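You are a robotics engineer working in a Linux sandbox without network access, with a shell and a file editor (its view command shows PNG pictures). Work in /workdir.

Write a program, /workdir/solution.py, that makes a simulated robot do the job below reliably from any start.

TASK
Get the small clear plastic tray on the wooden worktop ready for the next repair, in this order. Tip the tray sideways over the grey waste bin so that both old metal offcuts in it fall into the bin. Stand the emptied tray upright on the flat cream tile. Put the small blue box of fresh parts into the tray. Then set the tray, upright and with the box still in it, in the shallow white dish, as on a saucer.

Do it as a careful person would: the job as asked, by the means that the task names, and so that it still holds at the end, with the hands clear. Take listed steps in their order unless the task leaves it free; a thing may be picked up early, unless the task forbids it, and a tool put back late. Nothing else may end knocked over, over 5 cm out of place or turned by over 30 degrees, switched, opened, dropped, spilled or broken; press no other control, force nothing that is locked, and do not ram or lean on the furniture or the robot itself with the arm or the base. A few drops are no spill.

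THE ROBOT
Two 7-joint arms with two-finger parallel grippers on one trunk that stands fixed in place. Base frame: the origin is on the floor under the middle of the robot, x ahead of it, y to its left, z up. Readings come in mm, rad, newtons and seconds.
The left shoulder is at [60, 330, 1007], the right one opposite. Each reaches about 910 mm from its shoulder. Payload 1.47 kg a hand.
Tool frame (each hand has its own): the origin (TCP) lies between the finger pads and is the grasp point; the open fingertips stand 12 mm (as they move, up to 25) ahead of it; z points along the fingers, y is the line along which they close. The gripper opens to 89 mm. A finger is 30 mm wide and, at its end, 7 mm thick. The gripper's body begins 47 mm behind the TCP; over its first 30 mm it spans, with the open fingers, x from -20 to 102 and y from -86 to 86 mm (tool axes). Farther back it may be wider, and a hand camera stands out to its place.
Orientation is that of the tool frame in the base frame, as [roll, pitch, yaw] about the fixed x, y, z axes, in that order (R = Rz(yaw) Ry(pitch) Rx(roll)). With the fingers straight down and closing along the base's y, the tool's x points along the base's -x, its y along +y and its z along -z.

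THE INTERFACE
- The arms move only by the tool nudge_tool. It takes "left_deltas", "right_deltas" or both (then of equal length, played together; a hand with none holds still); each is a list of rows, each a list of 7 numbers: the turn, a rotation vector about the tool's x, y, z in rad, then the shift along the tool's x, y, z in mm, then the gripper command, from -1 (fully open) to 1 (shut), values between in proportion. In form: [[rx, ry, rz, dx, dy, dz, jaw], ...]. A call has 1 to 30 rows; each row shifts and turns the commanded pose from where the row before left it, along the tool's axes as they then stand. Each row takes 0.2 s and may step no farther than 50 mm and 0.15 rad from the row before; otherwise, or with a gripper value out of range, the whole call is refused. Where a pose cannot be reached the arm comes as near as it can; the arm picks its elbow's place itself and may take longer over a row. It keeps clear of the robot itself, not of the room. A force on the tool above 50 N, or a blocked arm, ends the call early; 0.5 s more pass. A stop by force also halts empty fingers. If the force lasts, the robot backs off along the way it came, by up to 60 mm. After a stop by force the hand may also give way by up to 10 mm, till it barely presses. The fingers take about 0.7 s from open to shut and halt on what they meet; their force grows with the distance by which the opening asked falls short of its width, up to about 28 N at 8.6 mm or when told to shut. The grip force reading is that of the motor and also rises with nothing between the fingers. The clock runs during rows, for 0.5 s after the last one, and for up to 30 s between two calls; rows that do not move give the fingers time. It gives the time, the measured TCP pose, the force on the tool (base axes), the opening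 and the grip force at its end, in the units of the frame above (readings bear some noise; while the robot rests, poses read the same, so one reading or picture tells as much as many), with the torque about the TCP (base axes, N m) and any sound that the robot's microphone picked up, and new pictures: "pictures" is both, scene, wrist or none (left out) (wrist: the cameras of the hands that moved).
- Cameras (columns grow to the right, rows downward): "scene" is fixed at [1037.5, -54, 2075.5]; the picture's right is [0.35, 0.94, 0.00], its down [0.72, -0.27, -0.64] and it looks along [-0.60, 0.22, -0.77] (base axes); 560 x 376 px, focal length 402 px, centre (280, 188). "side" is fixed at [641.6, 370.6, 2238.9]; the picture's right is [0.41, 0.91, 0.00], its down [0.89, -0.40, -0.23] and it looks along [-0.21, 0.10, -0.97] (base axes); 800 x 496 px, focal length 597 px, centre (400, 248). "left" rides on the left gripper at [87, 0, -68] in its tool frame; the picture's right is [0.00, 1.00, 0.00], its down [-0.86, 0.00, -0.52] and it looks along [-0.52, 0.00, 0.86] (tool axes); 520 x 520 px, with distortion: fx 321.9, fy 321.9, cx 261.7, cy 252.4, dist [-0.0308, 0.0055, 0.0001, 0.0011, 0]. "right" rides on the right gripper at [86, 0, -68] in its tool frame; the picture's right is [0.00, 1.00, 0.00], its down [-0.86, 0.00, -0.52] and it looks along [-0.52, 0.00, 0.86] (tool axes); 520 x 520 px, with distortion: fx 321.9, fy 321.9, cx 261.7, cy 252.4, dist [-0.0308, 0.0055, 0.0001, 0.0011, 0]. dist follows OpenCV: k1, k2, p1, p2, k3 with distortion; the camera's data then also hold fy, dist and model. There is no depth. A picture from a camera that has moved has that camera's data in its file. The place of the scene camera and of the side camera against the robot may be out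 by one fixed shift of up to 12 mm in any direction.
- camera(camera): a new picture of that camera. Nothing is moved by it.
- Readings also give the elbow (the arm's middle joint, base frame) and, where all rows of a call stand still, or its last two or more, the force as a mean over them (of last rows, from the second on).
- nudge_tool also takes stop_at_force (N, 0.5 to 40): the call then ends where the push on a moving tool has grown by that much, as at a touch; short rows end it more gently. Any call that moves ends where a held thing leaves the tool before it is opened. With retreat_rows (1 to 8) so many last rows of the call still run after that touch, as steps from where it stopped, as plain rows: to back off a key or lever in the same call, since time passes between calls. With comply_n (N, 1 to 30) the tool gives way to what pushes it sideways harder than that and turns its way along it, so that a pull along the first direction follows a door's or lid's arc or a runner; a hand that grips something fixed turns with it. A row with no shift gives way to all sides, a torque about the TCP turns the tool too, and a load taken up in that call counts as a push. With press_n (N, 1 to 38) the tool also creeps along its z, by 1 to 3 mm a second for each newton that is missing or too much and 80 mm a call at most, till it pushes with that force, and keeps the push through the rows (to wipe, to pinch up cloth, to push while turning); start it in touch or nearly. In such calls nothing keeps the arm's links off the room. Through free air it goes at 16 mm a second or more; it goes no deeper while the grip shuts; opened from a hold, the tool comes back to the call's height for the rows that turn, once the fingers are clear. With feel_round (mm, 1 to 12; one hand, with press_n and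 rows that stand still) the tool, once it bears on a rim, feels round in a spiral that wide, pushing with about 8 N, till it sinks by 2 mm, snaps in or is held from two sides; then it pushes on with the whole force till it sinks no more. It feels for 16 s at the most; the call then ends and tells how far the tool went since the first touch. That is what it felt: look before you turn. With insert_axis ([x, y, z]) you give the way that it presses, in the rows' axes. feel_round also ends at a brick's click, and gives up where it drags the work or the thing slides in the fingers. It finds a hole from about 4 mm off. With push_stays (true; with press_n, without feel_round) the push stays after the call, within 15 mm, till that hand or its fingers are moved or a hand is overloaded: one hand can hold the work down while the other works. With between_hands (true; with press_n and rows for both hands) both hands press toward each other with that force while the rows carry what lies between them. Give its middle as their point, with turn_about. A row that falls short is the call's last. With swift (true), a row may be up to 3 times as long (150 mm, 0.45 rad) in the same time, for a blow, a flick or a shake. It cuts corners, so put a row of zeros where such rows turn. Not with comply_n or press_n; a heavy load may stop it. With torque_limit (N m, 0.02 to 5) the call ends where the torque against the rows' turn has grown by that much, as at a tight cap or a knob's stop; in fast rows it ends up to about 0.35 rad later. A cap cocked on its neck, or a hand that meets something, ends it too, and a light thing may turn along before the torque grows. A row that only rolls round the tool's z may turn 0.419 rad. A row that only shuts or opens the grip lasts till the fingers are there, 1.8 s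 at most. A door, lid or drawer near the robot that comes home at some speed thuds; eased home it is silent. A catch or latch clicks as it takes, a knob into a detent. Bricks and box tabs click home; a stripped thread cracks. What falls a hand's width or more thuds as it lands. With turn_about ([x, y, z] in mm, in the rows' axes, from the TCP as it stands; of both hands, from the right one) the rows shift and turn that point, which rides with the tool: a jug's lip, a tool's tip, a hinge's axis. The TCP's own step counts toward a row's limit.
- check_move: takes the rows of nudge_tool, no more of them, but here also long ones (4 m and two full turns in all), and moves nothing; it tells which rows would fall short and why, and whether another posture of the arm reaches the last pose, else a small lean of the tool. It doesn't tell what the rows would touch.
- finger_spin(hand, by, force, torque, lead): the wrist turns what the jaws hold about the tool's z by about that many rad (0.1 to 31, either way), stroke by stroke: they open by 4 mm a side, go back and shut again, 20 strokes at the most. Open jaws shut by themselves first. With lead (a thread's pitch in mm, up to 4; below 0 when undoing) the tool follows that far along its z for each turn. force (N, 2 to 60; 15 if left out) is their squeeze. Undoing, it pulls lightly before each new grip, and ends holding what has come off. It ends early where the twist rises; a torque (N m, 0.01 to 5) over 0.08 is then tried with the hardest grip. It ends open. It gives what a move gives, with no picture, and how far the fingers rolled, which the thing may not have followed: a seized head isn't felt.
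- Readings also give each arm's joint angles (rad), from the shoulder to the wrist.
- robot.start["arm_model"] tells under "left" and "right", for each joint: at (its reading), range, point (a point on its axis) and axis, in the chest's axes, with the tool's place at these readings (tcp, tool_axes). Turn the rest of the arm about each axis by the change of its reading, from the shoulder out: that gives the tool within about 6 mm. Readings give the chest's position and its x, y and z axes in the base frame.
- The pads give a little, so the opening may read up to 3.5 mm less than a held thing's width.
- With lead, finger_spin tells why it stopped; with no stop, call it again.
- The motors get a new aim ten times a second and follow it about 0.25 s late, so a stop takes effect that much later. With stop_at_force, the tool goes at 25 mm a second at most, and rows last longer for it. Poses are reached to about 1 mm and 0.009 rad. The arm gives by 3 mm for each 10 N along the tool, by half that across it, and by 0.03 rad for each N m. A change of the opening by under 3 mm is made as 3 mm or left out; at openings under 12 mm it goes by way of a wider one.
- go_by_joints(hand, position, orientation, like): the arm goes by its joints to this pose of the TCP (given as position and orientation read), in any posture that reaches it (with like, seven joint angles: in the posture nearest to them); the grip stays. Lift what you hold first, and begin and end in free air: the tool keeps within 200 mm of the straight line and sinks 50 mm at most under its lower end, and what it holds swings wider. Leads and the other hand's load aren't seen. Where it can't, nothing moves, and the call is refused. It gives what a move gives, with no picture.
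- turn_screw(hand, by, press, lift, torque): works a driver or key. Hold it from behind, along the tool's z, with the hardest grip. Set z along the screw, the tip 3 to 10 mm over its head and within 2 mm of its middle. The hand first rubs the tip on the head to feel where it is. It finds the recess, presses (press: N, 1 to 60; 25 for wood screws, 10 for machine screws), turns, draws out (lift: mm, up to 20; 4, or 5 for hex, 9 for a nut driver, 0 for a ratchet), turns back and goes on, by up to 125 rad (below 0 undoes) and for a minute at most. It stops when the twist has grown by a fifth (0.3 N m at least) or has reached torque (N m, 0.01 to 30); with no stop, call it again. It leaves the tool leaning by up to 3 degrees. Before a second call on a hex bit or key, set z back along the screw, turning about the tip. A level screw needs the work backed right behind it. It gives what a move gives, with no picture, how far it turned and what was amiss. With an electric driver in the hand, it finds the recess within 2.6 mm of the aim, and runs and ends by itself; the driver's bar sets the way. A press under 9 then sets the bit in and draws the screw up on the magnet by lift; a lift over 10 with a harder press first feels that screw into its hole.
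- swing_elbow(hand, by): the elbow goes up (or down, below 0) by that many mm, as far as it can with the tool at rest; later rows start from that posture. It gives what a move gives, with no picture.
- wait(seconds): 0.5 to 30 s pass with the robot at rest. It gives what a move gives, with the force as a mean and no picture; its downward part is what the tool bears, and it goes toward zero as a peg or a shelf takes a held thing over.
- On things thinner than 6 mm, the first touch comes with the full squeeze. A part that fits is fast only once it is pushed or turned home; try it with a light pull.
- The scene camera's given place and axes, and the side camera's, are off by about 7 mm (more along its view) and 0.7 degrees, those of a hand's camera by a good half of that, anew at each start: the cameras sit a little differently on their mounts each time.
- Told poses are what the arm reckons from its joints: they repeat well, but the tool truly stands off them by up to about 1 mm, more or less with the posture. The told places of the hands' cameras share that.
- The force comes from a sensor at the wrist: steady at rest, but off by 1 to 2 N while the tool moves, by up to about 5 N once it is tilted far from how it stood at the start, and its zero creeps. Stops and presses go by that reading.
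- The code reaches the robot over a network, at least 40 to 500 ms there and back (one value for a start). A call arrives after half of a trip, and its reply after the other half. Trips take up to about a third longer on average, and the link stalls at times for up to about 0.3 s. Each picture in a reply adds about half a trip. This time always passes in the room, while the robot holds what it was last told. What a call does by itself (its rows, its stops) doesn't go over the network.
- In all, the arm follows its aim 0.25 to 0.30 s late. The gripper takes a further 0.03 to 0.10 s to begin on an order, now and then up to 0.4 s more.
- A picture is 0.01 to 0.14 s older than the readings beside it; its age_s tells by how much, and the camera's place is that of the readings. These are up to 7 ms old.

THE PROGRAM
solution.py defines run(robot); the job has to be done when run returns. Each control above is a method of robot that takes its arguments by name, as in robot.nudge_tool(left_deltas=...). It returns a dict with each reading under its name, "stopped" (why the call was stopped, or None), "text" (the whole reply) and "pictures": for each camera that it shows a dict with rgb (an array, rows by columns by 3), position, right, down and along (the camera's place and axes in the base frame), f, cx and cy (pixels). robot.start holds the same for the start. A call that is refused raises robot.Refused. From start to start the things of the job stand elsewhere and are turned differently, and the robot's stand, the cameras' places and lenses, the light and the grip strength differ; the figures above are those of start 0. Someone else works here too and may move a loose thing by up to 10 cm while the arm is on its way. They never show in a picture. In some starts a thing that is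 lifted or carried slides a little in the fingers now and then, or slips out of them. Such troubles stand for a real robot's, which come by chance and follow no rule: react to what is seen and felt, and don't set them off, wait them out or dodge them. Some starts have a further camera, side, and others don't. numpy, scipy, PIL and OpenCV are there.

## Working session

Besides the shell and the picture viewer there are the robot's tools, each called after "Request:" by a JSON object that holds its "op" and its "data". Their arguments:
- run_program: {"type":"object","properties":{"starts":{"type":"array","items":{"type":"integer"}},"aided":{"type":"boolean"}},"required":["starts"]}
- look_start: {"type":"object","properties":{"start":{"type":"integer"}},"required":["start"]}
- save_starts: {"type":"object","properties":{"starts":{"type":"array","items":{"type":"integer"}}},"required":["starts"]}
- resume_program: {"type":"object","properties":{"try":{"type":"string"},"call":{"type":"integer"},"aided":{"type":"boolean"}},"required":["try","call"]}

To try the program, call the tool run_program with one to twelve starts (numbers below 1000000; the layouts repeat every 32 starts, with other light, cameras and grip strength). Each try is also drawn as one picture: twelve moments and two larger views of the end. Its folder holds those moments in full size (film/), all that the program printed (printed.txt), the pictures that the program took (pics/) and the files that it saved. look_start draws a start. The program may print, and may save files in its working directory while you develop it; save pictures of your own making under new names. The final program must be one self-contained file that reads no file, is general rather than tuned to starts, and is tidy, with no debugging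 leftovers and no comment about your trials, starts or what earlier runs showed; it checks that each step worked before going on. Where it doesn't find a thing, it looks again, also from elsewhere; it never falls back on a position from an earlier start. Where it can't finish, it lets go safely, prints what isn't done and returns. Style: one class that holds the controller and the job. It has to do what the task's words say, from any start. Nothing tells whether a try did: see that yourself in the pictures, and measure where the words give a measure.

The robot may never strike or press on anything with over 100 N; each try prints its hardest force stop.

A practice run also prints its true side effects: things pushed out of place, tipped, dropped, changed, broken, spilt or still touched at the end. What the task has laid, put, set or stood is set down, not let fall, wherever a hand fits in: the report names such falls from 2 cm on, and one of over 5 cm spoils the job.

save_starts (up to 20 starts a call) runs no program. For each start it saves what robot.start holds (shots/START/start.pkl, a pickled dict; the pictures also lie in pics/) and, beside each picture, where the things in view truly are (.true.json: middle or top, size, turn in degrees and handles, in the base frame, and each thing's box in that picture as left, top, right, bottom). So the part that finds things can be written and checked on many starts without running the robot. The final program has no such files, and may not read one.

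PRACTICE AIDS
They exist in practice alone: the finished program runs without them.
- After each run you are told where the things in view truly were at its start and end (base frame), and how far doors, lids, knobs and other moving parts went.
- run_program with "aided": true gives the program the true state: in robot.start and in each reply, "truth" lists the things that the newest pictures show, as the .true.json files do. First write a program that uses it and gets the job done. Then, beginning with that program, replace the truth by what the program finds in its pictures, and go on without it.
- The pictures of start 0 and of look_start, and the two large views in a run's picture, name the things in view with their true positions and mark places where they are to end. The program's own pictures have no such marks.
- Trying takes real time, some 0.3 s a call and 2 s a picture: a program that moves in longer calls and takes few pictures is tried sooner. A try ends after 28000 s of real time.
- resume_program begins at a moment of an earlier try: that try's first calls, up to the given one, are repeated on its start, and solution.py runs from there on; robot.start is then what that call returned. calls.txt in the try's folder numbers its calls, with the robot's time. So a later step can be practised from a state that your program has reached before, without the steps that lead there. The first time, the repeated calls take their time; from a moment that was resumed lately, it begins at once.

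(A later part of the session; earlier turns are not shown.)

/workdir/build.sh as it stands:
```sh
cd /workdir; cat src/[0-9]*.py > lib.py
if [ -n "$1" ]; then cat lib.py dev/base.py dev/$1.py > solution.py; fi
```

```bash
cd /workdir; cat src/40_steps.py src/50_job.py
```

```text
# ------------------------------------------------------------------------------------- steps

# What each thing may stand on or in.
HOSTS = {"tray": ("tile", "dish"), "box": ("tray",)}
# Angles between the fingers and a thing's sides, in the order in which they are tried.
SQUARE = ((0.0,),)
ASKEW = ((0.0,), (-0.2, 0.2), (-0.4, 0.4, -0.6, 0.6, np.pi / 4))
# Costs of a move: one that needs no easing, one worth a detour, and one that can't be made.
EASY, HARD, HOPELESS = 5.0, 9.0, 30.0
# A hold that reaches no deeper than this below the tray's rim is too weak to tip it by.
LAST_DEPTH = 5.0
ROUNDS, MOST_POURS = 16, 4
# How far the dish may be moved and turned to make room for the hand.
DISH_SHIFT = (38, np.radians(22))
# The ways in which the tray may be turned on the tile, and the box's places along the tray.
TILE_YAWS = np.arange(12) * np.pi / 6
BOX_OFFSETS = (-10, 0, 10)


def seat(name):
    """Where in its own frame a thing bears another."""
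    return pose((FLOOR if name in HOLLOW else SIZE[name][2]) * UP)


def lies_in(things, name, host):
    """Whether the one thing stands in or on the other."""
    if name not in things or host not in things:
        return False
    x, y, z = (inverse(things[host] @ seat(host)) @ things[name])[:3, 3]
    return abs(x) < SIZE[host][0] / 2 and abs(y) < SIZE[host][1] / 2 and abs(z) < 2


def host_of(things, name):
    return next((host for host in HOSTS.get(name, ()) if lies_in(things, name, host)), None)


def bearer_of(things, name):
    """What a thing stands in or on, or else the nearest of its hosts if it lies aslant."""
    hosts = [host for host in HOSTS.get(name, ()) if host in things and lean_of(things[name]) > ASLANT]
    nearest = min(hosts, key=lambda host: length((things[host] - things[name])[:3, 3]), default=None)
    return host_of(things, name) or nearest


def riders(things, name):
    """What stands on a thing, and what on that."""
    return [rider for other in HOSTS if host_of(things, other) == name for rider in (other, *riders(things, other))]


def stacked(things):
    """The things with each one that seems to stand within its host's footprint put onto that host."""
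    for name, hosts in HOSTS.items():
        for host in hosts if name in things else ():
            raised = things[name] @ seat(host)
            if lies_in({**things, name: raised}, name, host):
                things = after(things, name, raised)
    return things


def after(things, name, frame):
    """The things as they will stand when this one has gone there, with what it bears."""
    borne = {rider: frame @ inverse(things[name]) @ things[rider] for rider in riders(things, name)}
    return {**things, name: frame, **borne}


def make_step(name, host, places, skews=SQUARE, pour=False):
    """A thing's move to one of several places, (pose, cost) each: on its host, or else in the base frame."""
    places = [place for place in places if place[1] < min(cost for _, cost in places) + HOPELESS / 2]
    least = min(cost for _, cost in places)
    return SimpleNamespace(name=name, host=host, places=[(frame, cost - least) for frame, cost in places],
                           skews=skews, pour=pour, lift=8.0 if name == "dish" else ABOVE)


def spots_of(step, things):
    base = things[step.host] @ seat(step.host) if step.host else np.eye(4)
    return [(base @ frame, cost) for frame, cost in step.places]


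def tile_step(costs, **details):
    places = [(upright((0, 0, 0), yaw), cost) for yaw, cost in zip(TILE_YAWS, costs)]
    return make_step("tray", "tile", places, **details)


def box_step(costs):
    places = [(upright((x, 0, 0), turn * np.pi / 2), cost + abs(x) / 30)
              for x, cost in zip(BOX_OFFSETS, costs) for turn in range(4)]
    return make_step("box", "tray", places, ASKEW)


def dish_step():
    places = [(upright((x, y, 0), yaw), abs(x) / 10 + abs(y)) for x, y in ((0, 0), (-5.5, 0), (5.5, 0), (0, -3), (0, 3))
              for yaw in (0, np.pi)]
    return make_step("tray", "dish", places)


# ----------------------------------------------------------------------------------- the job

class TrayJob:
    """Drives the robot through the job and keeps what it knows of the bench."""

    def __init__(self, robot):
        self.robot = robot
        self.reading = robot.start
        self.random = np.random.default_rng(0)
        self.arms = {hand: make_arm(robot.start, hand) for hand in HANDS}
        self.jaws = dict.fromkeys(HANDS, -1.0)
        self.camera_shifts = {"scene": np.zeros(3)}
        self.bench = None
        self.overviews = []
        self.things = {}
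        self.votes = 0
        self.clutter = []
        self.last_seen = {}
        self.unchecked = set()
        self.held = self.handled = None
        self.thuds = self.pours = 0
        self.emptied = self.stood = False
        self.shifted = []

    # ------------------------------------------------------------------------------- moving

    def call(self, control, **arguments):
        reply = getattr(self.robot, control)(**arguments)
        if "left_position" in reply:
            self.reading = reply
        self.thuds += (reply.get("heard") or "").count("thud")
        return reply

    def tool(self, hand):
        return tool_pose(self.reading, hand)

    def joints(self, hand):
        return np.array(self.reading[hand + "_joint angles"])

    def gap(self, hand):
        return self.reading[hand + "_finger_gap"]

    def move(self, hand, goals, step=30.0, **options):
        """Goes straight from pose to pose, at most so many mm a row. Tells why it was stopped, if it was."""
        rows = [[*row, self.jaws[hand]] for row in rows_through(self.tool(hand), goals, step).tolist()]
        for first in range(0, len(rows), 30):
            stopped = self.call("nudge_tool", **{hand + "_deltas": rows[first:first + 30]}, **options)["stopped"]
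            if stopped:
                return stopped
        return None

    def settle(self, hand, goal):
        """Moves the short way to the pose and takes up what is left of the arm's lag."""
        for _ in range(3):
            shift, turn = difference(self.tool(hand), goal)
            if length(shift) < 0.8 and length(turn) < 0.012 or self.move(hand, [goal], 20):
                return

    def set_gap(self, hand, gap):
        self.jaws[hand] = float(np.clip(1 - 2 * gap / GAP_OPEN, -1, 1))
        self.call("nudge_tool", **{hand + "_deltas": [[0, 0, 0, 0, 0, 0, self.jaws[hand]]] * 2})

    def swing(self, hand, posture):
        """Goes to a nearby posture by the joints. Tells whether the arm went there unhindered."""
        arm = self.arms[hand]
        tool = link_poses(arm, posture[None])[0, 6] @ arm.tool
        angles = Rotation.from_matrix(tool[:3, :3]).as_euler("xyz")
        try:
            reply = self.call("go_by_joints", hand=hand, position=tool[:3, 3].tolist(), orientation=angles.tolist(),
                              like=posture.tolist())
        except self.robot.Refused:
            return False
        arm.visited.append(posture)
        return not reply["stopped"]

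    def go_to_posture(self, hand, goal):
        """Brings the empty hand to a posture, round all that is in the way, with an eye on the bin."""
        arm = self.arms[hand]
        for _ in range(5):
            if same_posture(arm, self.joints(hand), goal):
                return True
            world = self.world(hand, self.things)
            for posture in plan_route(arm, world, self.joints(hand), goal, self.gap(hand), self.random):
                if self.watch_bin() or not self.swing(hand, posture):
                    break
        return same_posture(arm, self.joints(hand), goal)

    def rest(self, hand):
        if not self.go_to_posture(hand, self.arms[hand].rest):
            raise RuntimeError(f"the {hand} arm finds no way back to its rest")

    def back_off(self, hand):
        """Lifts the empty hand out from among the things and draws it back as far as there is room."""
        if self.tool(hand)[2, 3] < WORKTOP_Z + 75:
            self.move(hand, [shifted(self.tool(hand), ABOVE * UP)], 10)
        for back in (110, 60, 20):
            goal = drawn_back(self.tool(hand), back)
            if goal[2, 3] < WORKTOP_Z + 220 and self.can_follow(hand, [goal]):
                self.move(hand, [goal])
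                return

    # ----------------------------------------------------------------------------- planning

    def world(self, hand, things, carried=None, least=10.0):
        """What one arm has to keep clear of: the tall things widely, the low ones narrowly."""
        other = self.arms[OTHER[hand]]
        tall = furniture(self.bench, [name for name in FURNITURE if name != "worktop"])
        tall += [thing_solid("bin", things["bin"]), *arm_solids(other, other.rest)]
        tall += [solid(np.eye(4), *part) for part in STAND]
        gone = (carried, *riders(things, carried)) if carried else ()
        low = furniture(shifted(self.bench, -SKIM * UP), ["worktop"])
        low += [thing_solid(name, shifted(things[name], -SKIM * UP * (name == "tile")))
                for name in SIZE if name in things and name not in gone]
        return SimpleNamespace(tall=tall, low=low + self.clutter, least=least, bench=self.bench)

    def standing(self, hand, grip, width):
        """The one plan that stands where the arm is now."""
        tool = self.tool(hand)
        fields = {"joints": self.joints(hand), "tool": tool, "path": tool[None], "grip": grip, "gap": width,
                  "width": width, "cost": 0.0, "worst": 0.0, "origin": 0}
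        return {key: np.array([value]) for key, value in fields.items()}

    def can_follow(self, hand, goals):
        grip, held = (self.held.grip, self.held.name) if self.held else (np.eye(4), None)
        plans, world = self.standing(hand, grip, self.gap(hand)), self.world(hand, self.things, held, 2.0)
        for goal in goals:
            plans = follow(self.arms[hand], world, plans, goal, held)
        return count(plans) > 0

    def plan_step(self, step, things, least=10.0):
        """The cheapest way for either hand to do the step, with the least cost for each of its places."""
        spots = spots_of(step, things)
        best = SimpleNamespace(step=step, hand=None, cost=HOPELESS, costs=np.full(len(spots), HOPELESS))
        for skews, (hand, arm) in itertools.product(step.skews, self.arms.items()):
            if best.cost < EASY and skews[0]:
                break
            world = self.world(hand, things, step.name, least)
            grips = skewed(grips_for(step.name, step.pour), skews)
            grips = choose(grips, np.isin(grips["kind"], plan_ends(arm, world, grips, spots)["kind"]))
            reaches = plan_reach(arm, self.world(hand, things, None, least), grips, things[step.name], self.random)
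            plans = plan_lift(arm, world, reaches, step)
            if step.pour:
                plans = cheapest(plan_pour(arm, world, plans, things["bin"], self.random, 600), 20, "origin", 1)
            plans = plan_set_down(arm, world, plans, step, spots, self.random, 200)
            np.minimum.at(best.costs, plans["spot"], plans["cost"])
            if count(plans) and plans["cost"][0] < best.cost:
                best.hand, best.cost, best.reach = hand, plans["cost"][0], choose(reaches, plans["origin"][0])
        return best

    def cost_into_dish(self, things):
        """What it will cost to bring the tray into the dish when things stand so."""
        return self.plan_step(dish_step(), things).cost

    def costs_from_tile(self, things):
        """What it will cost to bring the tray into the dish from each of its places on the tile."""
        costs = HOPELESS
        for yaw in (0, np.pi):
            tray = things["dish"] @ upright((0, 0, FLOOR + 9), yaw) @ pose((4, 0, 0))
            done = {**things, "tray": tray, "box": tray @ pose((max(BOX_OFFSETS), 0, FLOOR))}
            costs = np.minimum(costs, self.plan_step(tile_step(0 * TILE_YAWS), done).costs)
        return np.minimum(costs, np.roll(costs, len(costs) // 2))

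    def free_places(self, name):
        """Poses near a thing at which it would stand on the worktop clear of all else."""
        frame, (x, y, _) = self.things[name], SIZE[name]
        reach, turn = DISH_SHIFT if name == "dish" else (250, np.pi)
        offsets = self.random.uniform(-1, 1, (400, 3)) * (reach, reach, turn)
        offsets = offsets[length(offsets[:, :2]) < reach]
        frames = upright((offsets + frame[:3, 3]) * (1, 1, 0) + WORKTOP_Z * UP, yaw_of(frame) + offsets[:, 2])
        feet = transform(frames, grid(np.linspace(-x, x, 7) / 2, np.linspace(-y, y, 5) / 2, [8]))
        world = self.world(HANDS[0], self.things, name)
        clear = distance(world.tall + world.low[1:], feet).min(1) > 3 + reach / 20
        return frames[clear & (distance(furniture(self.bench, ["cupboard"]), feet - 200 * UP).max(1) < -10)]

    def plan_shift(self, name, rate):
        """A way to move a thing to a free place where rate(things) is low. Its cost includes that rate."""
        good = []
        for _ in range(4):
            frames = self.free_places(name)[:60]
            places = [(frame, 0) for frame in frames]
            costs = self.plan_step(make_step(name, None, places, skews=ASKEW), self.things).costs if places else []
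            for index in np.argsort(costs):
                if costs[index] < HOPELESS and sum(cost < EASY for _, cost in good) < 4:
                    good.append((frames[index], rate(after(self.things, name, frames[index]))))
            if sum(cost < HARD for _, cost in good) >= 2:
                break
        good = [place for place in good if place[1] < HOPELESS]
        if not good:
            return SimpleNamespace(hand=None, cost=HOPELESS)
        way = self.plan_step(make_step(name, None, good, skews=ASKEW), self.things)
        way.cost += min(cost for _, cost in good)
        return way

    def plan_eased(self, step):
        """The way to do the step or, where that is hard, a way to move its thing to a handier place first."""
        way = self.plan_step(step, self.things)
        for _ in range(3):
            if way.cost > HARD:
                way = min(way, self.plan_step(step, self.things), key=lambda way: way.cost)
        if way.cost > (2 * HARD if self.shifted[-1:] == [step.name] else HARD):
            shift = self.plan_shift(step.name, lambda things: self.plan_step(step, things).cost)
            if shift.cost + 1 < way.cost:
                return shift
        return way if way.hand else self.plan_step(step, self.things, 4.0)

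    def plan_next(self):
        """The next thing to move, and how."""
        things = self.things
        if not (self.stood and (lies_in(things, "tray", "tile") or lies_in(things, "box", "tray"))):
            costs = self.costs_from_tile(things)
            way = self.plan_dish_shift(costs.min(), lambda things: self.costs_from_tile(things).min())
            return way or self.plan_eased(tile_step(costs + 2 * np.abs(np.sin(TILE_YAWS)), pour=not self.emptied))
        way = None
        if lies_in(things, "box", "tray"):
            way = self.plan_eased(dish_step())
            way = self.plan_dish_shift(way.cost - EASY, self.cost_into_dish) or way
            if way.hand:
                return way
        # The box goes, or goes anew, where it leaves the fingers room to take the tray to the dish.
        costs = [self.cost_into_dish({**things, "box": things["tray"] @ pose((x, 0, FLOOR))}) for x in BOX_OFFSETS]
        return way if way and min(costs) >= HOPELESS else self.plan_eased(box_step(costs))

    def plan_dish_shift(self, cost, rate):
        """A way to draw the dish a little out of a corner where it is hard to reach, if that helps."""
        if cost > EASY and "dish" not in self.shifted:
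            shift = self.plan_shift("dish", rate)
            if shift.cost + 1 < cost:
                return shift
        return None

    def plan_carry(self, step, lift=0.0):
        """A way to do the rest of the step with what the hand holds, once it has risen so far, or None."""
        held, arm = self.held, self.arms[self.held.hand]
        for least, budget in ((10.0, 400), (10.0, 1500), (4.0, 1500)):
            world = self.world(held.hand, self.things, held.name, least)
            plans = self.standing(held.hand, held.grip, held.width)
            plans["tool"] = shifted(plans["tool"], lift * UP)
            plans["joints"], _ = solve_joints(arm, plans["tool"], plans["joints"], 6)
            if step.pour and not self.emptied:
                plans = cheapest(plan_pour(arm, world, plans, self.things["bin"], self.random, budget), 20)
            plans = plan_set_down(arm, world, plans, step, spots_of(step, self.things), self.random, budget)
            if count(plans):
                return {**choose(plans, 0), "bin": self.things["bin"]}
        return None
```

```bash
cd /workdir; cat src/55_look.py src/60_run.py
```

```text
    # ------------------------------------------------------------------------------ looking

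    def view(self, camera, picture=None):
        """A picture of that camera, new unless given, with the camera's place put right."""
        view = make_view(picture or self.call("camera", camera=camera)["pictures"][camera])
        view.bench = self.bench
        if camera in HANDS:
            tool, wide = self.tool(camera), self.held and self.held.width > 2 * WALL
            view.camera = shifted(view.camera, tool[:3, :3] @ self.camera_shifts[camera])
            view.blockers = hand_solids(tool, self.gap(camera) + (9 if wide else 0))
        return view

    def scene(self, picture=None):
        """The same for the scene camera, with the arms blanked out."""
        view = blocked(self.view("scene", picture), furniture(self.bench, OVER_WORKTOP))
        view.camera = shifted(view.camera, self.camera_shifts["scene"])
        for hand, arm in self.arms.items():
            centres, radii = arm_spheres(arm, self.joints(hand))
            view = without_spheres(view, centres, radii + 14)
        return view

    def survey(self):
        """Finds where the cameras really sit, and the bench and the bin."""
        pictures = self.robot.start["pictures"]
        for hand, arm in self.arms.items():
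            self.camera_shifts[hand] = camera_shift(make_view(pictures[hand]), self.tool(hand), self.gap(hand))
            arm.camera = shifted(arm.camera, self.camera_shifts[hand])
        self.overviews = [self.view(hand, pictures[hand]) for hand in HANDS]
        views = self.overviews + [self.view(camera, pictures[camera]) for camera in pictures if camera not in HANDS]
        self.bench = fit_bench(self.overviews, fit_bench(views, search_bench(views, self.random), 40), 25)
        self.things["bin"] = fit_bin(self.overviews, fit_bin(views, search_bin(views, self.bench), 30), 25)
        afar = [self.scene(pictures["scene"])]
        seeming = fit_bin(afar, fit_bin(afar, self.things["bin"], 40), 15)
        self.camera_shifts["scene"] = (self.things["bin"] - seeming)[:3, 3]

    def watch_bin(self):
        """Tells whether the scene camera shows that the bin has been moved, and then notes where it comes to stand."""
        found = find_moved_bin(self.scene(), self.things["bin"])
        if found is not None:
            self.call("wait", seconds=2)
            found = find_moved_bin(self.scene(), self.things["bin"])
        if found is not None:
            self.things["bin"] = found
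        return found is not None

    def look(self, hand, overview=False):
        """Takes pictures of the scene and with the hand's camera, and brings all that is known up to date."""
        self.watch_bin()
        view = self.view(hand)
        if overview:
            self.overviews.append(view)
            view.bench = self.bench = fit_bench(self.overviews, self.bench, 10)
        if self.held:
            self.watch_held(view)
        other_arm = arm_solids(self.arms[OTHER[hand]], self.joints(OTHER[hand]))
        view = blocked(view, furniture(self.bench, OVER_WORKTOP) + other_arm)
        if "box" in self.unchecked and self.handled in self.things and not self.held:
            self.check_level(view, self.known()["box"])
        for name in self.loose():
            if name in self.things:
                self.track(view, name)
        missing = []
        while missing != self.missing():
            missing = self.missing()
            for name in missing:
                if name not in self.things:
                    self.search(view, name)
        if "box" in self.things and not self.held:
            self.map_clutter(view)
        return view

    def loose(self):
        """The things that are not in a hand."""
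        carried = (self.held.name, *riders(self.things, self.held.name)) if self.held else ()
        return [name for name in SIZE if name not in carried]

    def missing(self):
        return [name for name in self.loose() if name not in self.things]

    def known(self):
        """Where the things stand or, if they are missing, were last seen."""
        return {**{name: frame for name, (frame, _) in self.last_seen.items()}, **self.things}

    def check_level(self, view, box):
        """Forgets the thing that was last handled if the box, which should stand level, shows aslant."""
        if lean_of(box) < ASLANT and shows_aslant(view, box):
            self.forget(self.handled)

    def view_of(self, view, name, host=None):
        """The view with all blanked out that could hide a thing or be taken for it."""
        below = (name, host, host_of(self.things, host))
        view = blocked(view, [thing_solid(other, frame) for other, frame in self.things.items() if other not in below])
        return view_for_tray(view, host, self.things[host]) if host and name == "tray" else view

    def track(self, view, name):
        """Refines where a thing stands as far as the picture shows it, or forgets it if it has gone."""
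        frame, host = self.things[name], bearer_of(self.things, name)
        away = length(frame[:3, 3] - view.camera[:3, 3])
        seen = fit_thing(self.view_of(view, name, host), name, frame, 7)
        if away > 480 or seen.share < 0.2 or not seen.sides:
            return
        if seen.mean > ON_HOST[name] if host else seen.worst > 0.3:
            self.things = after(self.things, name, partway(frame, seen.frame, max(ramp(away, 420, 220), 0.15)))
            if seen.sides >= 3:
                self.unchecked.discard(name)
        elif seen.share > 0.3 and (host or seen.mean < 0.45):
            self.forget(name)
        elif not riders(self.things, name):
            self.search(view, name)

    def search(self, view, name):
        """Looks for a thing on the edge of another, then on what may bear it, and then on the worktop."""
        fallen = name == self.handled and name in HOSTS and not self.held
        found = find_aslant(view, name, self.known(), self.random) if fallen else None
        if found is not None:
            self.things, self.unchecked = after(self.known(), name, found), set()
            return
        for host in HOSTS.get(name, ()):
            if found is None and host in self.things and host in self.loose() and name in self.last_seen:
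                found = find_on_host(self.view_of(view, name, host), name, host, self.things[host] @ seat(host))
        if found is None:
            mistakable = name != "box" and set(self.missing()) - {name, "box"}
            found = find_on_worktop(self.view_of(view, name), name, 4 if mistakable else 3)
        if found is not None:
            self.things = stacked({**self.things, name: found})
            self.unchecked.discard(name)
            if name == "box" and host_of(self.things, name):
                self.unchecked.add(name)

    def forget(self, name):
        for gone in (name, *riders(self.things, name)):
            self.last_seen[gone] = self.things.pop(gone), 120

    def map_clutter(self, view):
        """Notes where other things than those of the job lie on the worktop."""
        known = [thing_solid(name, frame) for name, frame in self.things.items()]
        cells = transform(self.bench, grid(*WORK_CELLS, [FLOOR / 2])).reshape(*map(len, WORK_CELLS), 3)
        votes = self.votes + clutter_votes(blocked(view, known))
        self.votes = np.clip(votes, -1, 1.5) * (distance(known, cells) > CELL)
        self.clutter = clutter_solids(self.bench, self.votes > 0)

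    def size_up(self):
        """Measures the grip while the gripped thing still stands, and how a fit of its free pose errs."""
        held = self.held
        view, pushed = self.view(held.hand), inverse(held.origin) @ self.tool(held.hand) @ inverse(held.grip)
        frame = held.origin @ upright(pushed[:3, 3] * (1, 1, 0), yaw_of(pushed))
        self.things, host = after(self.things, held.name, frame), bearer_of(self.things, held.name)
        if held.load is not None:
            self.things["box"] = fit_thing(view, "box", self.things["box"], 4).frame
        plain = self.view_of(view, held.name, host)
        frame = fit_twisted(plain, frame) if held.name == "box" else fit_thing(plain, held.name, frame, 3).frame
        self.things[held.name], held.grip = frame, inverse(frame) @ self.tool(held.hand)
        if held.load is not None:
            held.load = inverse(frame) @ self.things["box"]
        held.bias = inverse(frame) @ fit_held(view, held, frame, -np.inf).frame

    def watch_held(self, view):
        """Follows how the held thing slides in the fingers, and the box in the held tray."""
        held, tool, gap = self.held, self.tool(self.held.hand), self.gap(self.held.hand)
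        guess = tool @ inverse(held.grip) @ held.bias
        if held.name == "box" and abs(gap - held.gap) > 1.5:
            guess, held.gap, held.width = fit_twisted(view, guess), gap, max(gap, SIZE["box"][0])
        shown = fit_held(view, held, guess)
        held.swung = shown.merit < LEAST_MERIT
        if not held.swung:
            frame = shown.frame @ inverse(held.bias)
            self.things[held.name], held.grip, held.load = frame, inverse(frame) @ tool, shown.load
            if held.load is not None:
                self.things["box"] = frame @ held.load

    def look_around(self):
        """Looks from one place after another until every thing is found, and seen where it was set down."""
        points = transform(self.bench, grid(np.arange(10, 900, 25), np.arange(10, 560, 25), [10]))
        unseen = np.ones(len(points))
        for _ in range(10):
            wanted = self.unchecked.union(self.missing())
            if not wanted:
                return
            weights, options = np.zeros(len(points)), []
            for name in wanted:
                frame, spread = self.last_seen.get(name, (self.bench @ pose(WORK_MIDDLE), 250))
                weights += unseen / (1 + (length(points[:, :2] - frame[:2, 3]) / spread) ** 6)
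            for hand, arm in self.arms.items():
                world = self.world(hand, self.things, least=20.0)
                world.low.append(solid(self.bench, (0, 0, 0), (1500, 620, 70)))
                plans = plan_look(arm, world, points, weights * (distance(world.tall, points) > 5), self.random)
                options += [(cost, hand, choose(plans, 0)) for cost in plans["cost"]]
            if options:
                _, hand, plan = min(options, key=lambda option: option[0])
                self.rest(OTHER[hand])
                self.set_gap(hand, GAP_OPEN)
                if self.go_to_posture(hand, plan["joints"]):
                    self.look(hand, overview=True)
                    unseen[plan["shown"]] *= 0.1
        if self.missing():
            raise RuntimeError("not found: " + ", ".join(self.missing()))

    def peek(self, name):
        """Moves the held thing about so that the camera can look past it for a missing thing."""
        points = self.last_seen[name][0][:3, 3] * (1, 1, 0) + grid(*[np.linspace(-120, 120, 9)] * 2, [WORKTOP_Z + 10])
        unseen = np.ones(len(points))
        for _ in range(6):
            if name in self.things or not self.held:
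                return
            held, arm = self.held, self.arms[self.held.hand]
            plans = repeat(self.standing(held.hand, held.grip, held.width), 200)
            goals = turned(plans["tool"], np.outer(self.random.uniform(-0.6, 0.6, 200), UP))
            goals = shifted(goals, self.random.uniform((-130, -130, 0), (130, 130, 0), (200, 3)))
            goals[:, 2, 3] = WORKTOP_Z + self.random.uniform(120, 260, 200)
            plans = follow(arm, self.world(held.hand, self.things, held.name), plans, goals, held.name)
            if count(plans):
                shown = in_sight_past(arm, plans["tool"], points, plans["grip"], held.name)
                best = (shown @ unseen - 3 * plans["cost"]).argmax()
                unseen[shown[best]] *= 0.3
                self.convey([plans["tool"][best]])

    def check_bin(self):
        """Looks down past the held tray. Tells whether the bin still stands there, or else notes where it does."""
        solids = furniture(self.bench, OVER_WORKTOP) + [thing_solid("tray", self.things["tray"])]
        found = find_bin_below(blocked(self.view(self.held.hand), solids), self.things["bin"])
        if near(found, self.things["bin"], 30, np.pi):
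            return True
        self.things["bin"] = found
        return False

    def stands(self, name, planned):
        """Whether the thing is still about where it was when a move was planned."""
        return name in self.things and near(self.things[name], planned, 15, 0.25)

    # ----------------------------------------------------------------------------- handling

    def pick_up(self, way):
        """Aims at the thing, looking twice more on the way, and grips it."""
        hand, name, reach = way.hand, way.step.name, way.reach
        planned = self.things[name]
        self.rest(OTHER[hand])
        self.set_gap(hand, reach["gap"])
        if not self.go_to_posture(hand, reach["joints"]):
            return
        for _ in range(2):
            self.look(hand)
            if not self.stands(name, planned):
                return
            grasp = self.things[name] @ reach["open"]
            above = shifted(grasp, ABOVE * UP)
            if not self.can_follow(hand, [above, grasp]) or self.move(hand, [above], 20):
                return
        self.settle(hand, above)
        if self.move(hand, [grasp], 5, stop_at_force=6):
            return
        self.set_gap(hand, 0)
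        if self.gap(hand) < 1.5 or not -5.5 < self.gap(hand) - reach["width"] < (22 if name == "box" else 4):
            self.set_gap(hand, reach["gap"])
            return
        load = inverse(self.things["tray"]) @ self.things["box"] if "box" in riders(self.things, name) else None
        self.held = SimpleNamespace(hand=hand, name=name, grip=reach["grip"], load=load, gap=self.gap(hand),
                                    width=max(reach["width"], self.gap(hand)), origin=self.things[name])
        self.handled = name
        self.size_up()

    def carry(self, goals, step=42.0, **options):
        """Moves the held thing. Tells whether it got there, still between the fingers."""
        if not self.held:
            return False
        stopped = self.move(self.held.hand, goals, step, **options)
        self.things = after(self.things, self.held.name, self.tool(self.held.hand) @ inverse(self.held.grip))
        if self.gap(self.held.hand) < self.held.gap / 2 or "left the tool" in (stopped or ""):
            self.lose()
        return bool(self.held) and not stopped

    def convey(self, goals):
        """Carries the held thing from pose to pose, with a look at it after each."""
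        for goal in goals:
            if not (self.held and self.can_follow(self.held.hand, [goal]) and self.carry([goal])):
                return False
            self.inspect()
        return bool(self.held)

    def inspect(self):
        """Looks at the held thing, and puts it back if it has swung round in the fingers."""
        view = self.look(self.held.hand)
        if self.held.swung:
            self.let_go()
        return view

    def lose(self):
        """Notes that the thing has left the fingers, and opens them."""
        held, self.held = self.held, None
        self.forget(held.name)
        self.set_gap(held.hand, min(held.width + RELEASE, GAP_OPEN))

    def pour(self, plan):
        """Tips the tray over the bin and rights it, unless it has slid to the fingertips. Tells whether it is empty.

        It counts as empty when nothing shows in it, and both offcuts were heard to land or it was tipped twice.
        """
        if not (self.convey(plan["path"][1:3]) and grip_depth(self.held) > LAST_DEPTH):
            return False
        if not (self.stands("bin", plan["bin"]) and self.check_bin()):
            return False
        if not self.pours:
            self.thuds = 0
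        self.pours += self.carry(plan["pour"][1:], 34)
        if self.carry(plan["pour"][2::-1], 44):
            self.emptied = self.pours >= 2 or self.pours == 1 and self.thuds >= 2
            self.check_empty(self.inspect())
        return self.emptied and bool(self.held)

    def check_empty(self, view):
        """Takes the tray for not yet emptied if the picture shows an offcut in it."""
        if self.emptied and not self.stood and self.pours < MOST_POURS and "tray" in self.things:
            self.emptied = not shows_offcut(view, self.things["tray"])

    def set_down(self, step, plan):
        """Brings the held thing over its place, looking twice more, lowers it till it bears, and lets go."""
        held, planned = self.held, self.things.get(step.host)
        if not self.convey(plan["path"][-4:-2]):
            return
        for last in (False, True):
            if step.host and not self.stands(step.host, planned):
                return
            spot = spots_of(step, self.things)[plan["spot"]][0]
            ends = shifted(spot @ held.grip, np.outer(np.arange(DROPS[-1] + 3), UP))
            world = self.world(held.hand, self.things, held.name)
            drop = np.argmax(np.minimum(room_to_open(world, ends, np.full(len(ends), held.width)), 21))
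            above = shifted(ends[0], step.lift * UP)
            if not self.can_follow(held.hand, [above, ends[drop]]) or not (last or self.convey([above])):
                return
        self.settle(held.hand, above)
        lowest = ends[drop] if drop > 3 else shifted(ends[0], -4 * UP)
        through = ((step.lift < 20 or self.carry([shifted(ends[0], 20 * UP)], 5, stop_at_force=5))
                   and self.carry([lowest], 2, stop_at_force=3))
        height = self.tool(held.hand)[2, 3]
        if self.held and height > ends[drop, 2, 3] + 7:
            self.carry([above], 10)
        elif self.held:
            # The press is taken off first, or the fingers would sink as they open.
            rise = (height - lowest[2, 3]) * through + max(ends[drop, 2, 3] - height, 0) * (drop > 0)
            if rise > 1:
                self.move(held.hand, [shifted(self.tool(held.hand), rise * UP)])
            self.release(spot)
            self.shifted.append(None if step.host else held.name)

    def release(self, spot):
        """Opens the fingers on the thing at this spot, where it has yet to be seen."""
        held, self.held = self.held, None
        self.set_gap(held.hand, min(held.width + RELEASE, GAP_OPEN))
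        self.things = after(self.things, held.name, spot)
        for name in (held.name, *riders(self.things, held.name)):
            self.unchecked.add(name)
            self.last_seen[name] = self.things[name], 60

    def finish_step(self, step, plan=None):
        """Does the rest of the step with the held thing, planning anew after each hitch."""
        for _ in range(6):
            to_pour = step.pour and not self.emptied
            if self.held and step.host in self.missing() and not to_pour:
                self.peek(step.host)
            if not self.held or step.host in self.missing() or to_pour and grip_depth(self.held) <= LAST_DEPTH:
                return
            plan = plan or self.plan_carry(step)
            if not plan:
                return
            if not to_pour or self.pour(plan):
                self.set_down(step, plan)
            plan = None

    def do_step(self, step):
        """Lifts the gripped thing and does the step with it; if it slides at once, it goes back for a new grip."""
        held, lift = self.held, 1.5 * step.lift
        plan, depth = self.plan_carry(step, lift), grip_depth(held)
        if not plan:
            self.let_go()
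        elif self.carry([shifted(self.tool(held.hand), lift * UP)], 15):
            self.inspect()
            if step.pour and grip_depth(held) < depth - 4:
                self.finish_step(make_step(held.name, None, [(held.origin, 0)]))
            else:
                self.finish_step(step, plan)
        if self.held:
            places = [(frame, 0) for frame in self.free_places(held.name)[:60]]
            self.finish_step(make_step(held.name, None, places + [(held.origin, 0)]))
        self.let_go()

    def let_go(self):
        """The last resort: feels its way back to where the held thing stood, and leaves it there."""
        held = self.held
        if not held:
            return
        down = held.origin @ held.grip
        if length((self.tool(held.hand) - down)[:2, 3]) > 15:
            plan = self.plan_carry(make_step(held.name, None, [(shifted(held.origin, 30 * UP), 0)]))
            self.carry(plan["path"][1:-1] if plan else [shifted(down, 70 * UP)], 10, stop_at_force=8)
        self.carry([down], 5, stop_at_force=4)
        if self.held:
            self.release(held.origin)

    # ------------------------------------------------------------------------------ the whole

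    def undone(self):
        """The parts of the job that have not been seen to be done."""
        boxed = lies_in(self.things, "box", "tray")
        done = {"tip the offcuts into the bin": self.emptied, "stand the tray on the tile": self.stood,
                "put the box into the tray": boxed,
                "set the tray in the dish": boxed and lies_in(self.things, "tray", "dish")}
        return [part for part in done if not done[part]]

    def work(self):
        """Round after round: sees how things stand, and makes the move that is due."""
        self.survey()
        for _ in range(ROUNDS):
            self.look_around()
            self.stood |= self.emptied and lies_in(self.things, "tray", "tile")
            if not self.undone():
                return
            way = self.plan_next()
            if not way.hand:
                self.forget(way.step.name)
                continue
            self.pick_up(way)
            if self.held:
                self.do_step(way.step)
            self.back_off(way.hand)
            self.check_empty(self.look(way.hand))

    def withdraw(self):
        """Puts back what is still held and takes both hands clear."""
        if self.held:
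            hand = self.held.hand
            self.let_go()
            self.back_off(hand)
        for hand in HANDS:
            self.rest(hand)

    def run(self):
        for part in (self.work, self.withdraw):
            try:
                part()
            except (RuntimeError, self.robot.Refused) as trouble:
                print("Stopped:", trouble)
        if self.undone():
            print("Not done:", "; ".join(self.undone()))
        elif self.unchecked:
            print("All is set down, but not seen to stand right:", ", ".join(sorted(self.unchecked)))
        else:
            print("The job is done.")


def run(robot):
    TrayJob(robot).run()
```

```bash
cd /workdir; cat d.sh; cat dev/base.py; cat dev/real.py; sh d.sh 040_94 | head -80; sh build.sh real
```

```text
# dev log without the quiet lines
for r in "$@"; do echo "== $r"; grep -vE 'the force on the tool changed|\] (pick_up|pour|set_down)$|dish cost .* None$|  pour c|heard: thud, thud$|   grip .* off \[ *-?[01]\.[0-9]* +-?[01]\.[0-9]* +-?[01]\.[0-9]* *\]' runs/$(echo $r | sed 's/_/_start/')/dev.txt | sed -E 's/ p\[.*F\[[^]]*\]//; s/found ([a-z]+) \[[^]]*\] y-?[0-9]+/+\1/g; s/  +/ /g' | grep -v 'look +dish; +tile; +tray; +box$' | cut -c1-150 | uniq | awk '/PLAN/{printf "%s %s%s%s%s%s%s | ",$1,$3,$4,$5,$6,$7,$8; next} {print}'; done

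# ======== dev layer
import pickle, time
NAMES={'screw tray':'tray','waste bin':'bin','ceramic soldering tile':'tile','motors box':'box','parts dish':'dish'}
def truth_poses(things):
    out={}
    for t in things:
        if t['name'] in NAMES and 'tilt' in t and 'centre' in t and (t['name']!='motors box' or sorted(t['size'])==[34,46,48]):
            n=NAMES[t['name']]; h=270 if n=='bin' else SIZE[n][2]
            out[n]=upright((*t['centre'][:2],t['centre'][2]-h/2),0 if n=='bin' else np.radians(t['yaw']+(90 if n in('tray','box') else 0)))
    return out
def short(T): return f"{np.round(T[:3,3],1).tolist()} y{np.degrees(yaw_of(T)):.0f}"
def desc(w):
    if not w.hand: return 'none'
    r=w.reach; sk=np.degrees(wrap(yaw_of(r['open']),np.pi/2)); return f"{w.step.name}->{w.step.host} {w.hand[0]} w{r['width']:2.0f} l{np.degrees(np.arcsin(r['grip'][2,0])):3.0f} s{sk:3.0f} c{w.cost:4.1f}"
class Dev(TrayJob):
    verbose=False
    def __init__(self,robot):
        super().__init__(robot); self.log=[('start',{},robot.start,None)]; self.note=None; self.phase='survey'; self.out=open('dev.txt','w')
    def say(self,*a): print(f'[{len(self.log)-1}]',*a,file=self.out,flush=True)
    def call(self,control,**k):
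        try: r=super().call(control,**k)
        except self.robot.Refused as e:
            self.say('REFUSED',control,e); raise
        h=self.held
        if 'truth' in r: self.watch_truth(r)
        self.log.append((control,k,r,dict(phase=self.phase,things=dict(self.things),bench=self.bench,emptied=self.emptied,held=dict(vars(h)) if h else None)))
        if h and 'truth' in r and control!='camera' and self.gap(h.hand)<h.gap+3:
            c=[t['centre'] for t in r['truth'] if NAMES.get(t['name'])==h.name and 'tilt' in t and 'centre' in t and (h.name!='box' or sorted(t['size'])==[34,46,48])]
            if c:
                c=transform(inverse(self.tool(h.hand)),c)[0]
                if hasattr(h,'c') and length(c-h.c)>3.6: self.say('  SLID',h.name,(c-h.c).round(1),'in thing',(h.grip[:3,:3]@(c-h.c)).round(1),f"t{r['time_s']} since grip {r['time_s']-h.t0:.1f} z{self.tool(h.hand)[2,3]:.0f} n{len(k.get(h.hand+'_deltas',[]))}")
                if not hasattr(h,'c'): h.t0=r['time_s']
                h.c=c
        h=k.get('hand') or ('left' if 'left_deltas' in k else 'right')
        snd=[l for l in r['text'].split('\n') if 'sound' in l.lower() or 'heard' in l.lower()]
        if (self.verbose or r.get('stopped') or snd) and control!='camera':
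            n=len(k.get(h+'_deltas',[]))
            self.say(f"  {control[:5]} {h[0]} n{n} t{r.get('time_s')} p{r.get(h+'_position')} gap {r.get(h+'_finger_gap')} gf {r.get(h+'_gripper_force')} F{r.get(h+'_ft_force')}", (r['stopped'] or '')[:110], *snd)
        return r
    def watch_truth(self,r):
        seen=self.__dict__.setdefault('seen',{}); held=self.held and (self.held.name,'box' if self.held.load is not None else '') or ()
        for n,f in truth_poses(r['truth']).items():
            if n in held or n in self.unchecked: seen.pop(n,None); continue
            if n in seen and length((f-seen[n])[:3,3])>8: self.say('MOVED',n,short(seen[n]),'->',short(f),self.phase)
            seen[n]=f
        for n in held: seen.pop(n,None)
    def save(self): pickle.dump(self.log,open('log.pkl','wb'))
    def plan_next(self):
        t=time.process_time(); w=super().plan_next(); self.say('PLAN',desc(w),f'{time.process_time()-t:.0f}s'); return w
    def plan_dish_shift(self,cost,rate):
        w=super().plan_dish_shift(cost,rate); self.say(f'dish cost {cost:.1f}',w and desc(w)); return w
    def plan_carry(self,step,lift=0.):
        p=super().plan_carry(step,lift)
        if p is None: self.say('NO CARRY')
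        elif 'pour' in p:
            t=p['pour'][-1]@inverse(self.held.grip); self.say(f"  pour c{p['cost']:.1f} tray at",((t@pose((0,0,9)))[:3,3]-self.things['bin'][:3,3]-270*UP).round(),'down in tray',(-t[2,:3]).round(2),'tool z',p['pour'][-1][:3,2].round(2))
        return p
    def let_go(self):
        if self.held: self.say('LET GO',self.held.name,getattr(self.held,'swung',None))
        super().let_go()
    def lose(self): self.say('LOST',self.held.name); super().lose()
def _wrap(name):
    def f(self,*a,**k):
        old,self.phase=self.phase,name
        if name!='look_around': self.say(name)
        try: return getattr(TrayJob,name)(self,*a,**k)
        finally: self.phase=old if name=='put_aside' else 'after'
    return f
for _n in ('pick_up','pour','set_down','look_around','peek'): setattr(Dev,_n,_wrap(_n))
def go(cls,robot):
    j=cls(robot)
    try: j.run()
    finally: j.say('END',j.undone(),j.reading['time_s']); j.save()
class Real(Dev):
    def truth(self):
        return truth_poses(self.log[-1][2].get('truth',[]))
    def look(self,hand,overview=False):
        before=dict(self.things); g=self.held and self.held.grip; t=time.process_time()
        view=super().look(hand,overview); tr=self.truth(); out=[]
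        self.log[-1][3]['after']=dict(things=dict(self.things),held=dict(vars(self.held)) if self.held else None,clutter=self.clutter,bench=self.bench)
        for n in SIZE:
            if n in before and n not in self.things: out.append(f'FORGOT {n}')
            elif n in self.things and n not in before: out.append(f'found {n} {short(self.things[n])}')
            elif n in self.things and n in self.loose() and not near(before[n],self.things[n],8,.15): out.append(f'JUMP {n} {short(before[n])} -> {short(self.things[n])}')
            if n in tr and n in self.things:
                e=(self.things[n]@pose((0,0,SIZE[n][2]/2))-tr[n]@pose((0,0,SIZE[n][2]/2)))[:3,3]; y=np.degrees(wrap(yaw_of(self.things[n])-yaw_of(tr[n]),np.pi/2 if n=='box' else np.pi))
                if length(e)>6 or abs(y)>4 and lean_of(self.things[n])<.3: out.append(f'ERR {n} {e.round(1)} {y:.0f}')
        if self.held and g is not None and not near(g,self.held.grip,2,.04):
            d=inverse(g)@self.held.grip; out.append(f'slid {self.held.name} {difference(g,self.held.grip)[0].round(1)} {np.degrees(length(difference(g,self.held.grip)[1])):.0f}deg depth {grip_depth(self.held):.1f}')
        if out: self.say('  look','; '.join(out))
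        return view
    def watch_bin(self):
        b=self.things['bin']; m=super().watch_bin()
        if m: self.say('BIN MOVED',short(b),'->',short(self.things['bin']),'true',short(self.truth().get('bin',np.eye(4))))
        return m
    def check_empty(self,view):
        e=self.emptied; super().check_empty(view)
        if self.pours and not self.emptied: self.say('NOT EMPTY',e,self.thuds,self.pours)
    def size_up(self):
        g=self.held.grip; super().size_up(); h=self.held
        self.say(f'  grip {h.name} gap {h.gap} off {difference(g,h.grip)[0].round(1)} {np.degrees(difference(g,h.grip)[1][2]):.0f} bias {h.bias[:3,3].round(1)} {np.degrees(lean_of(h.bias)):.0f} depth {grip_depth(h):.1f}')
def run(robot): go(Real,robot)
== 040_94
[3] BIN MOVED [513.6, -20.9, 895.0] y-45 -> [591.0, -7.4, 895.0] y-45 true [594.0, -4.0, 895.0] y0
[4] tray->tilerw3l60 | [25] look slid tray [ 0.2 -0.5 3.4] 1deg depth 8.4
[36] look slid tray [-0. 1.2 2.3] 5deg depth 7.7
[52] box->trayrw47l50s | [90] tray->dishrw60l40s | [139] END [] 206.8
```

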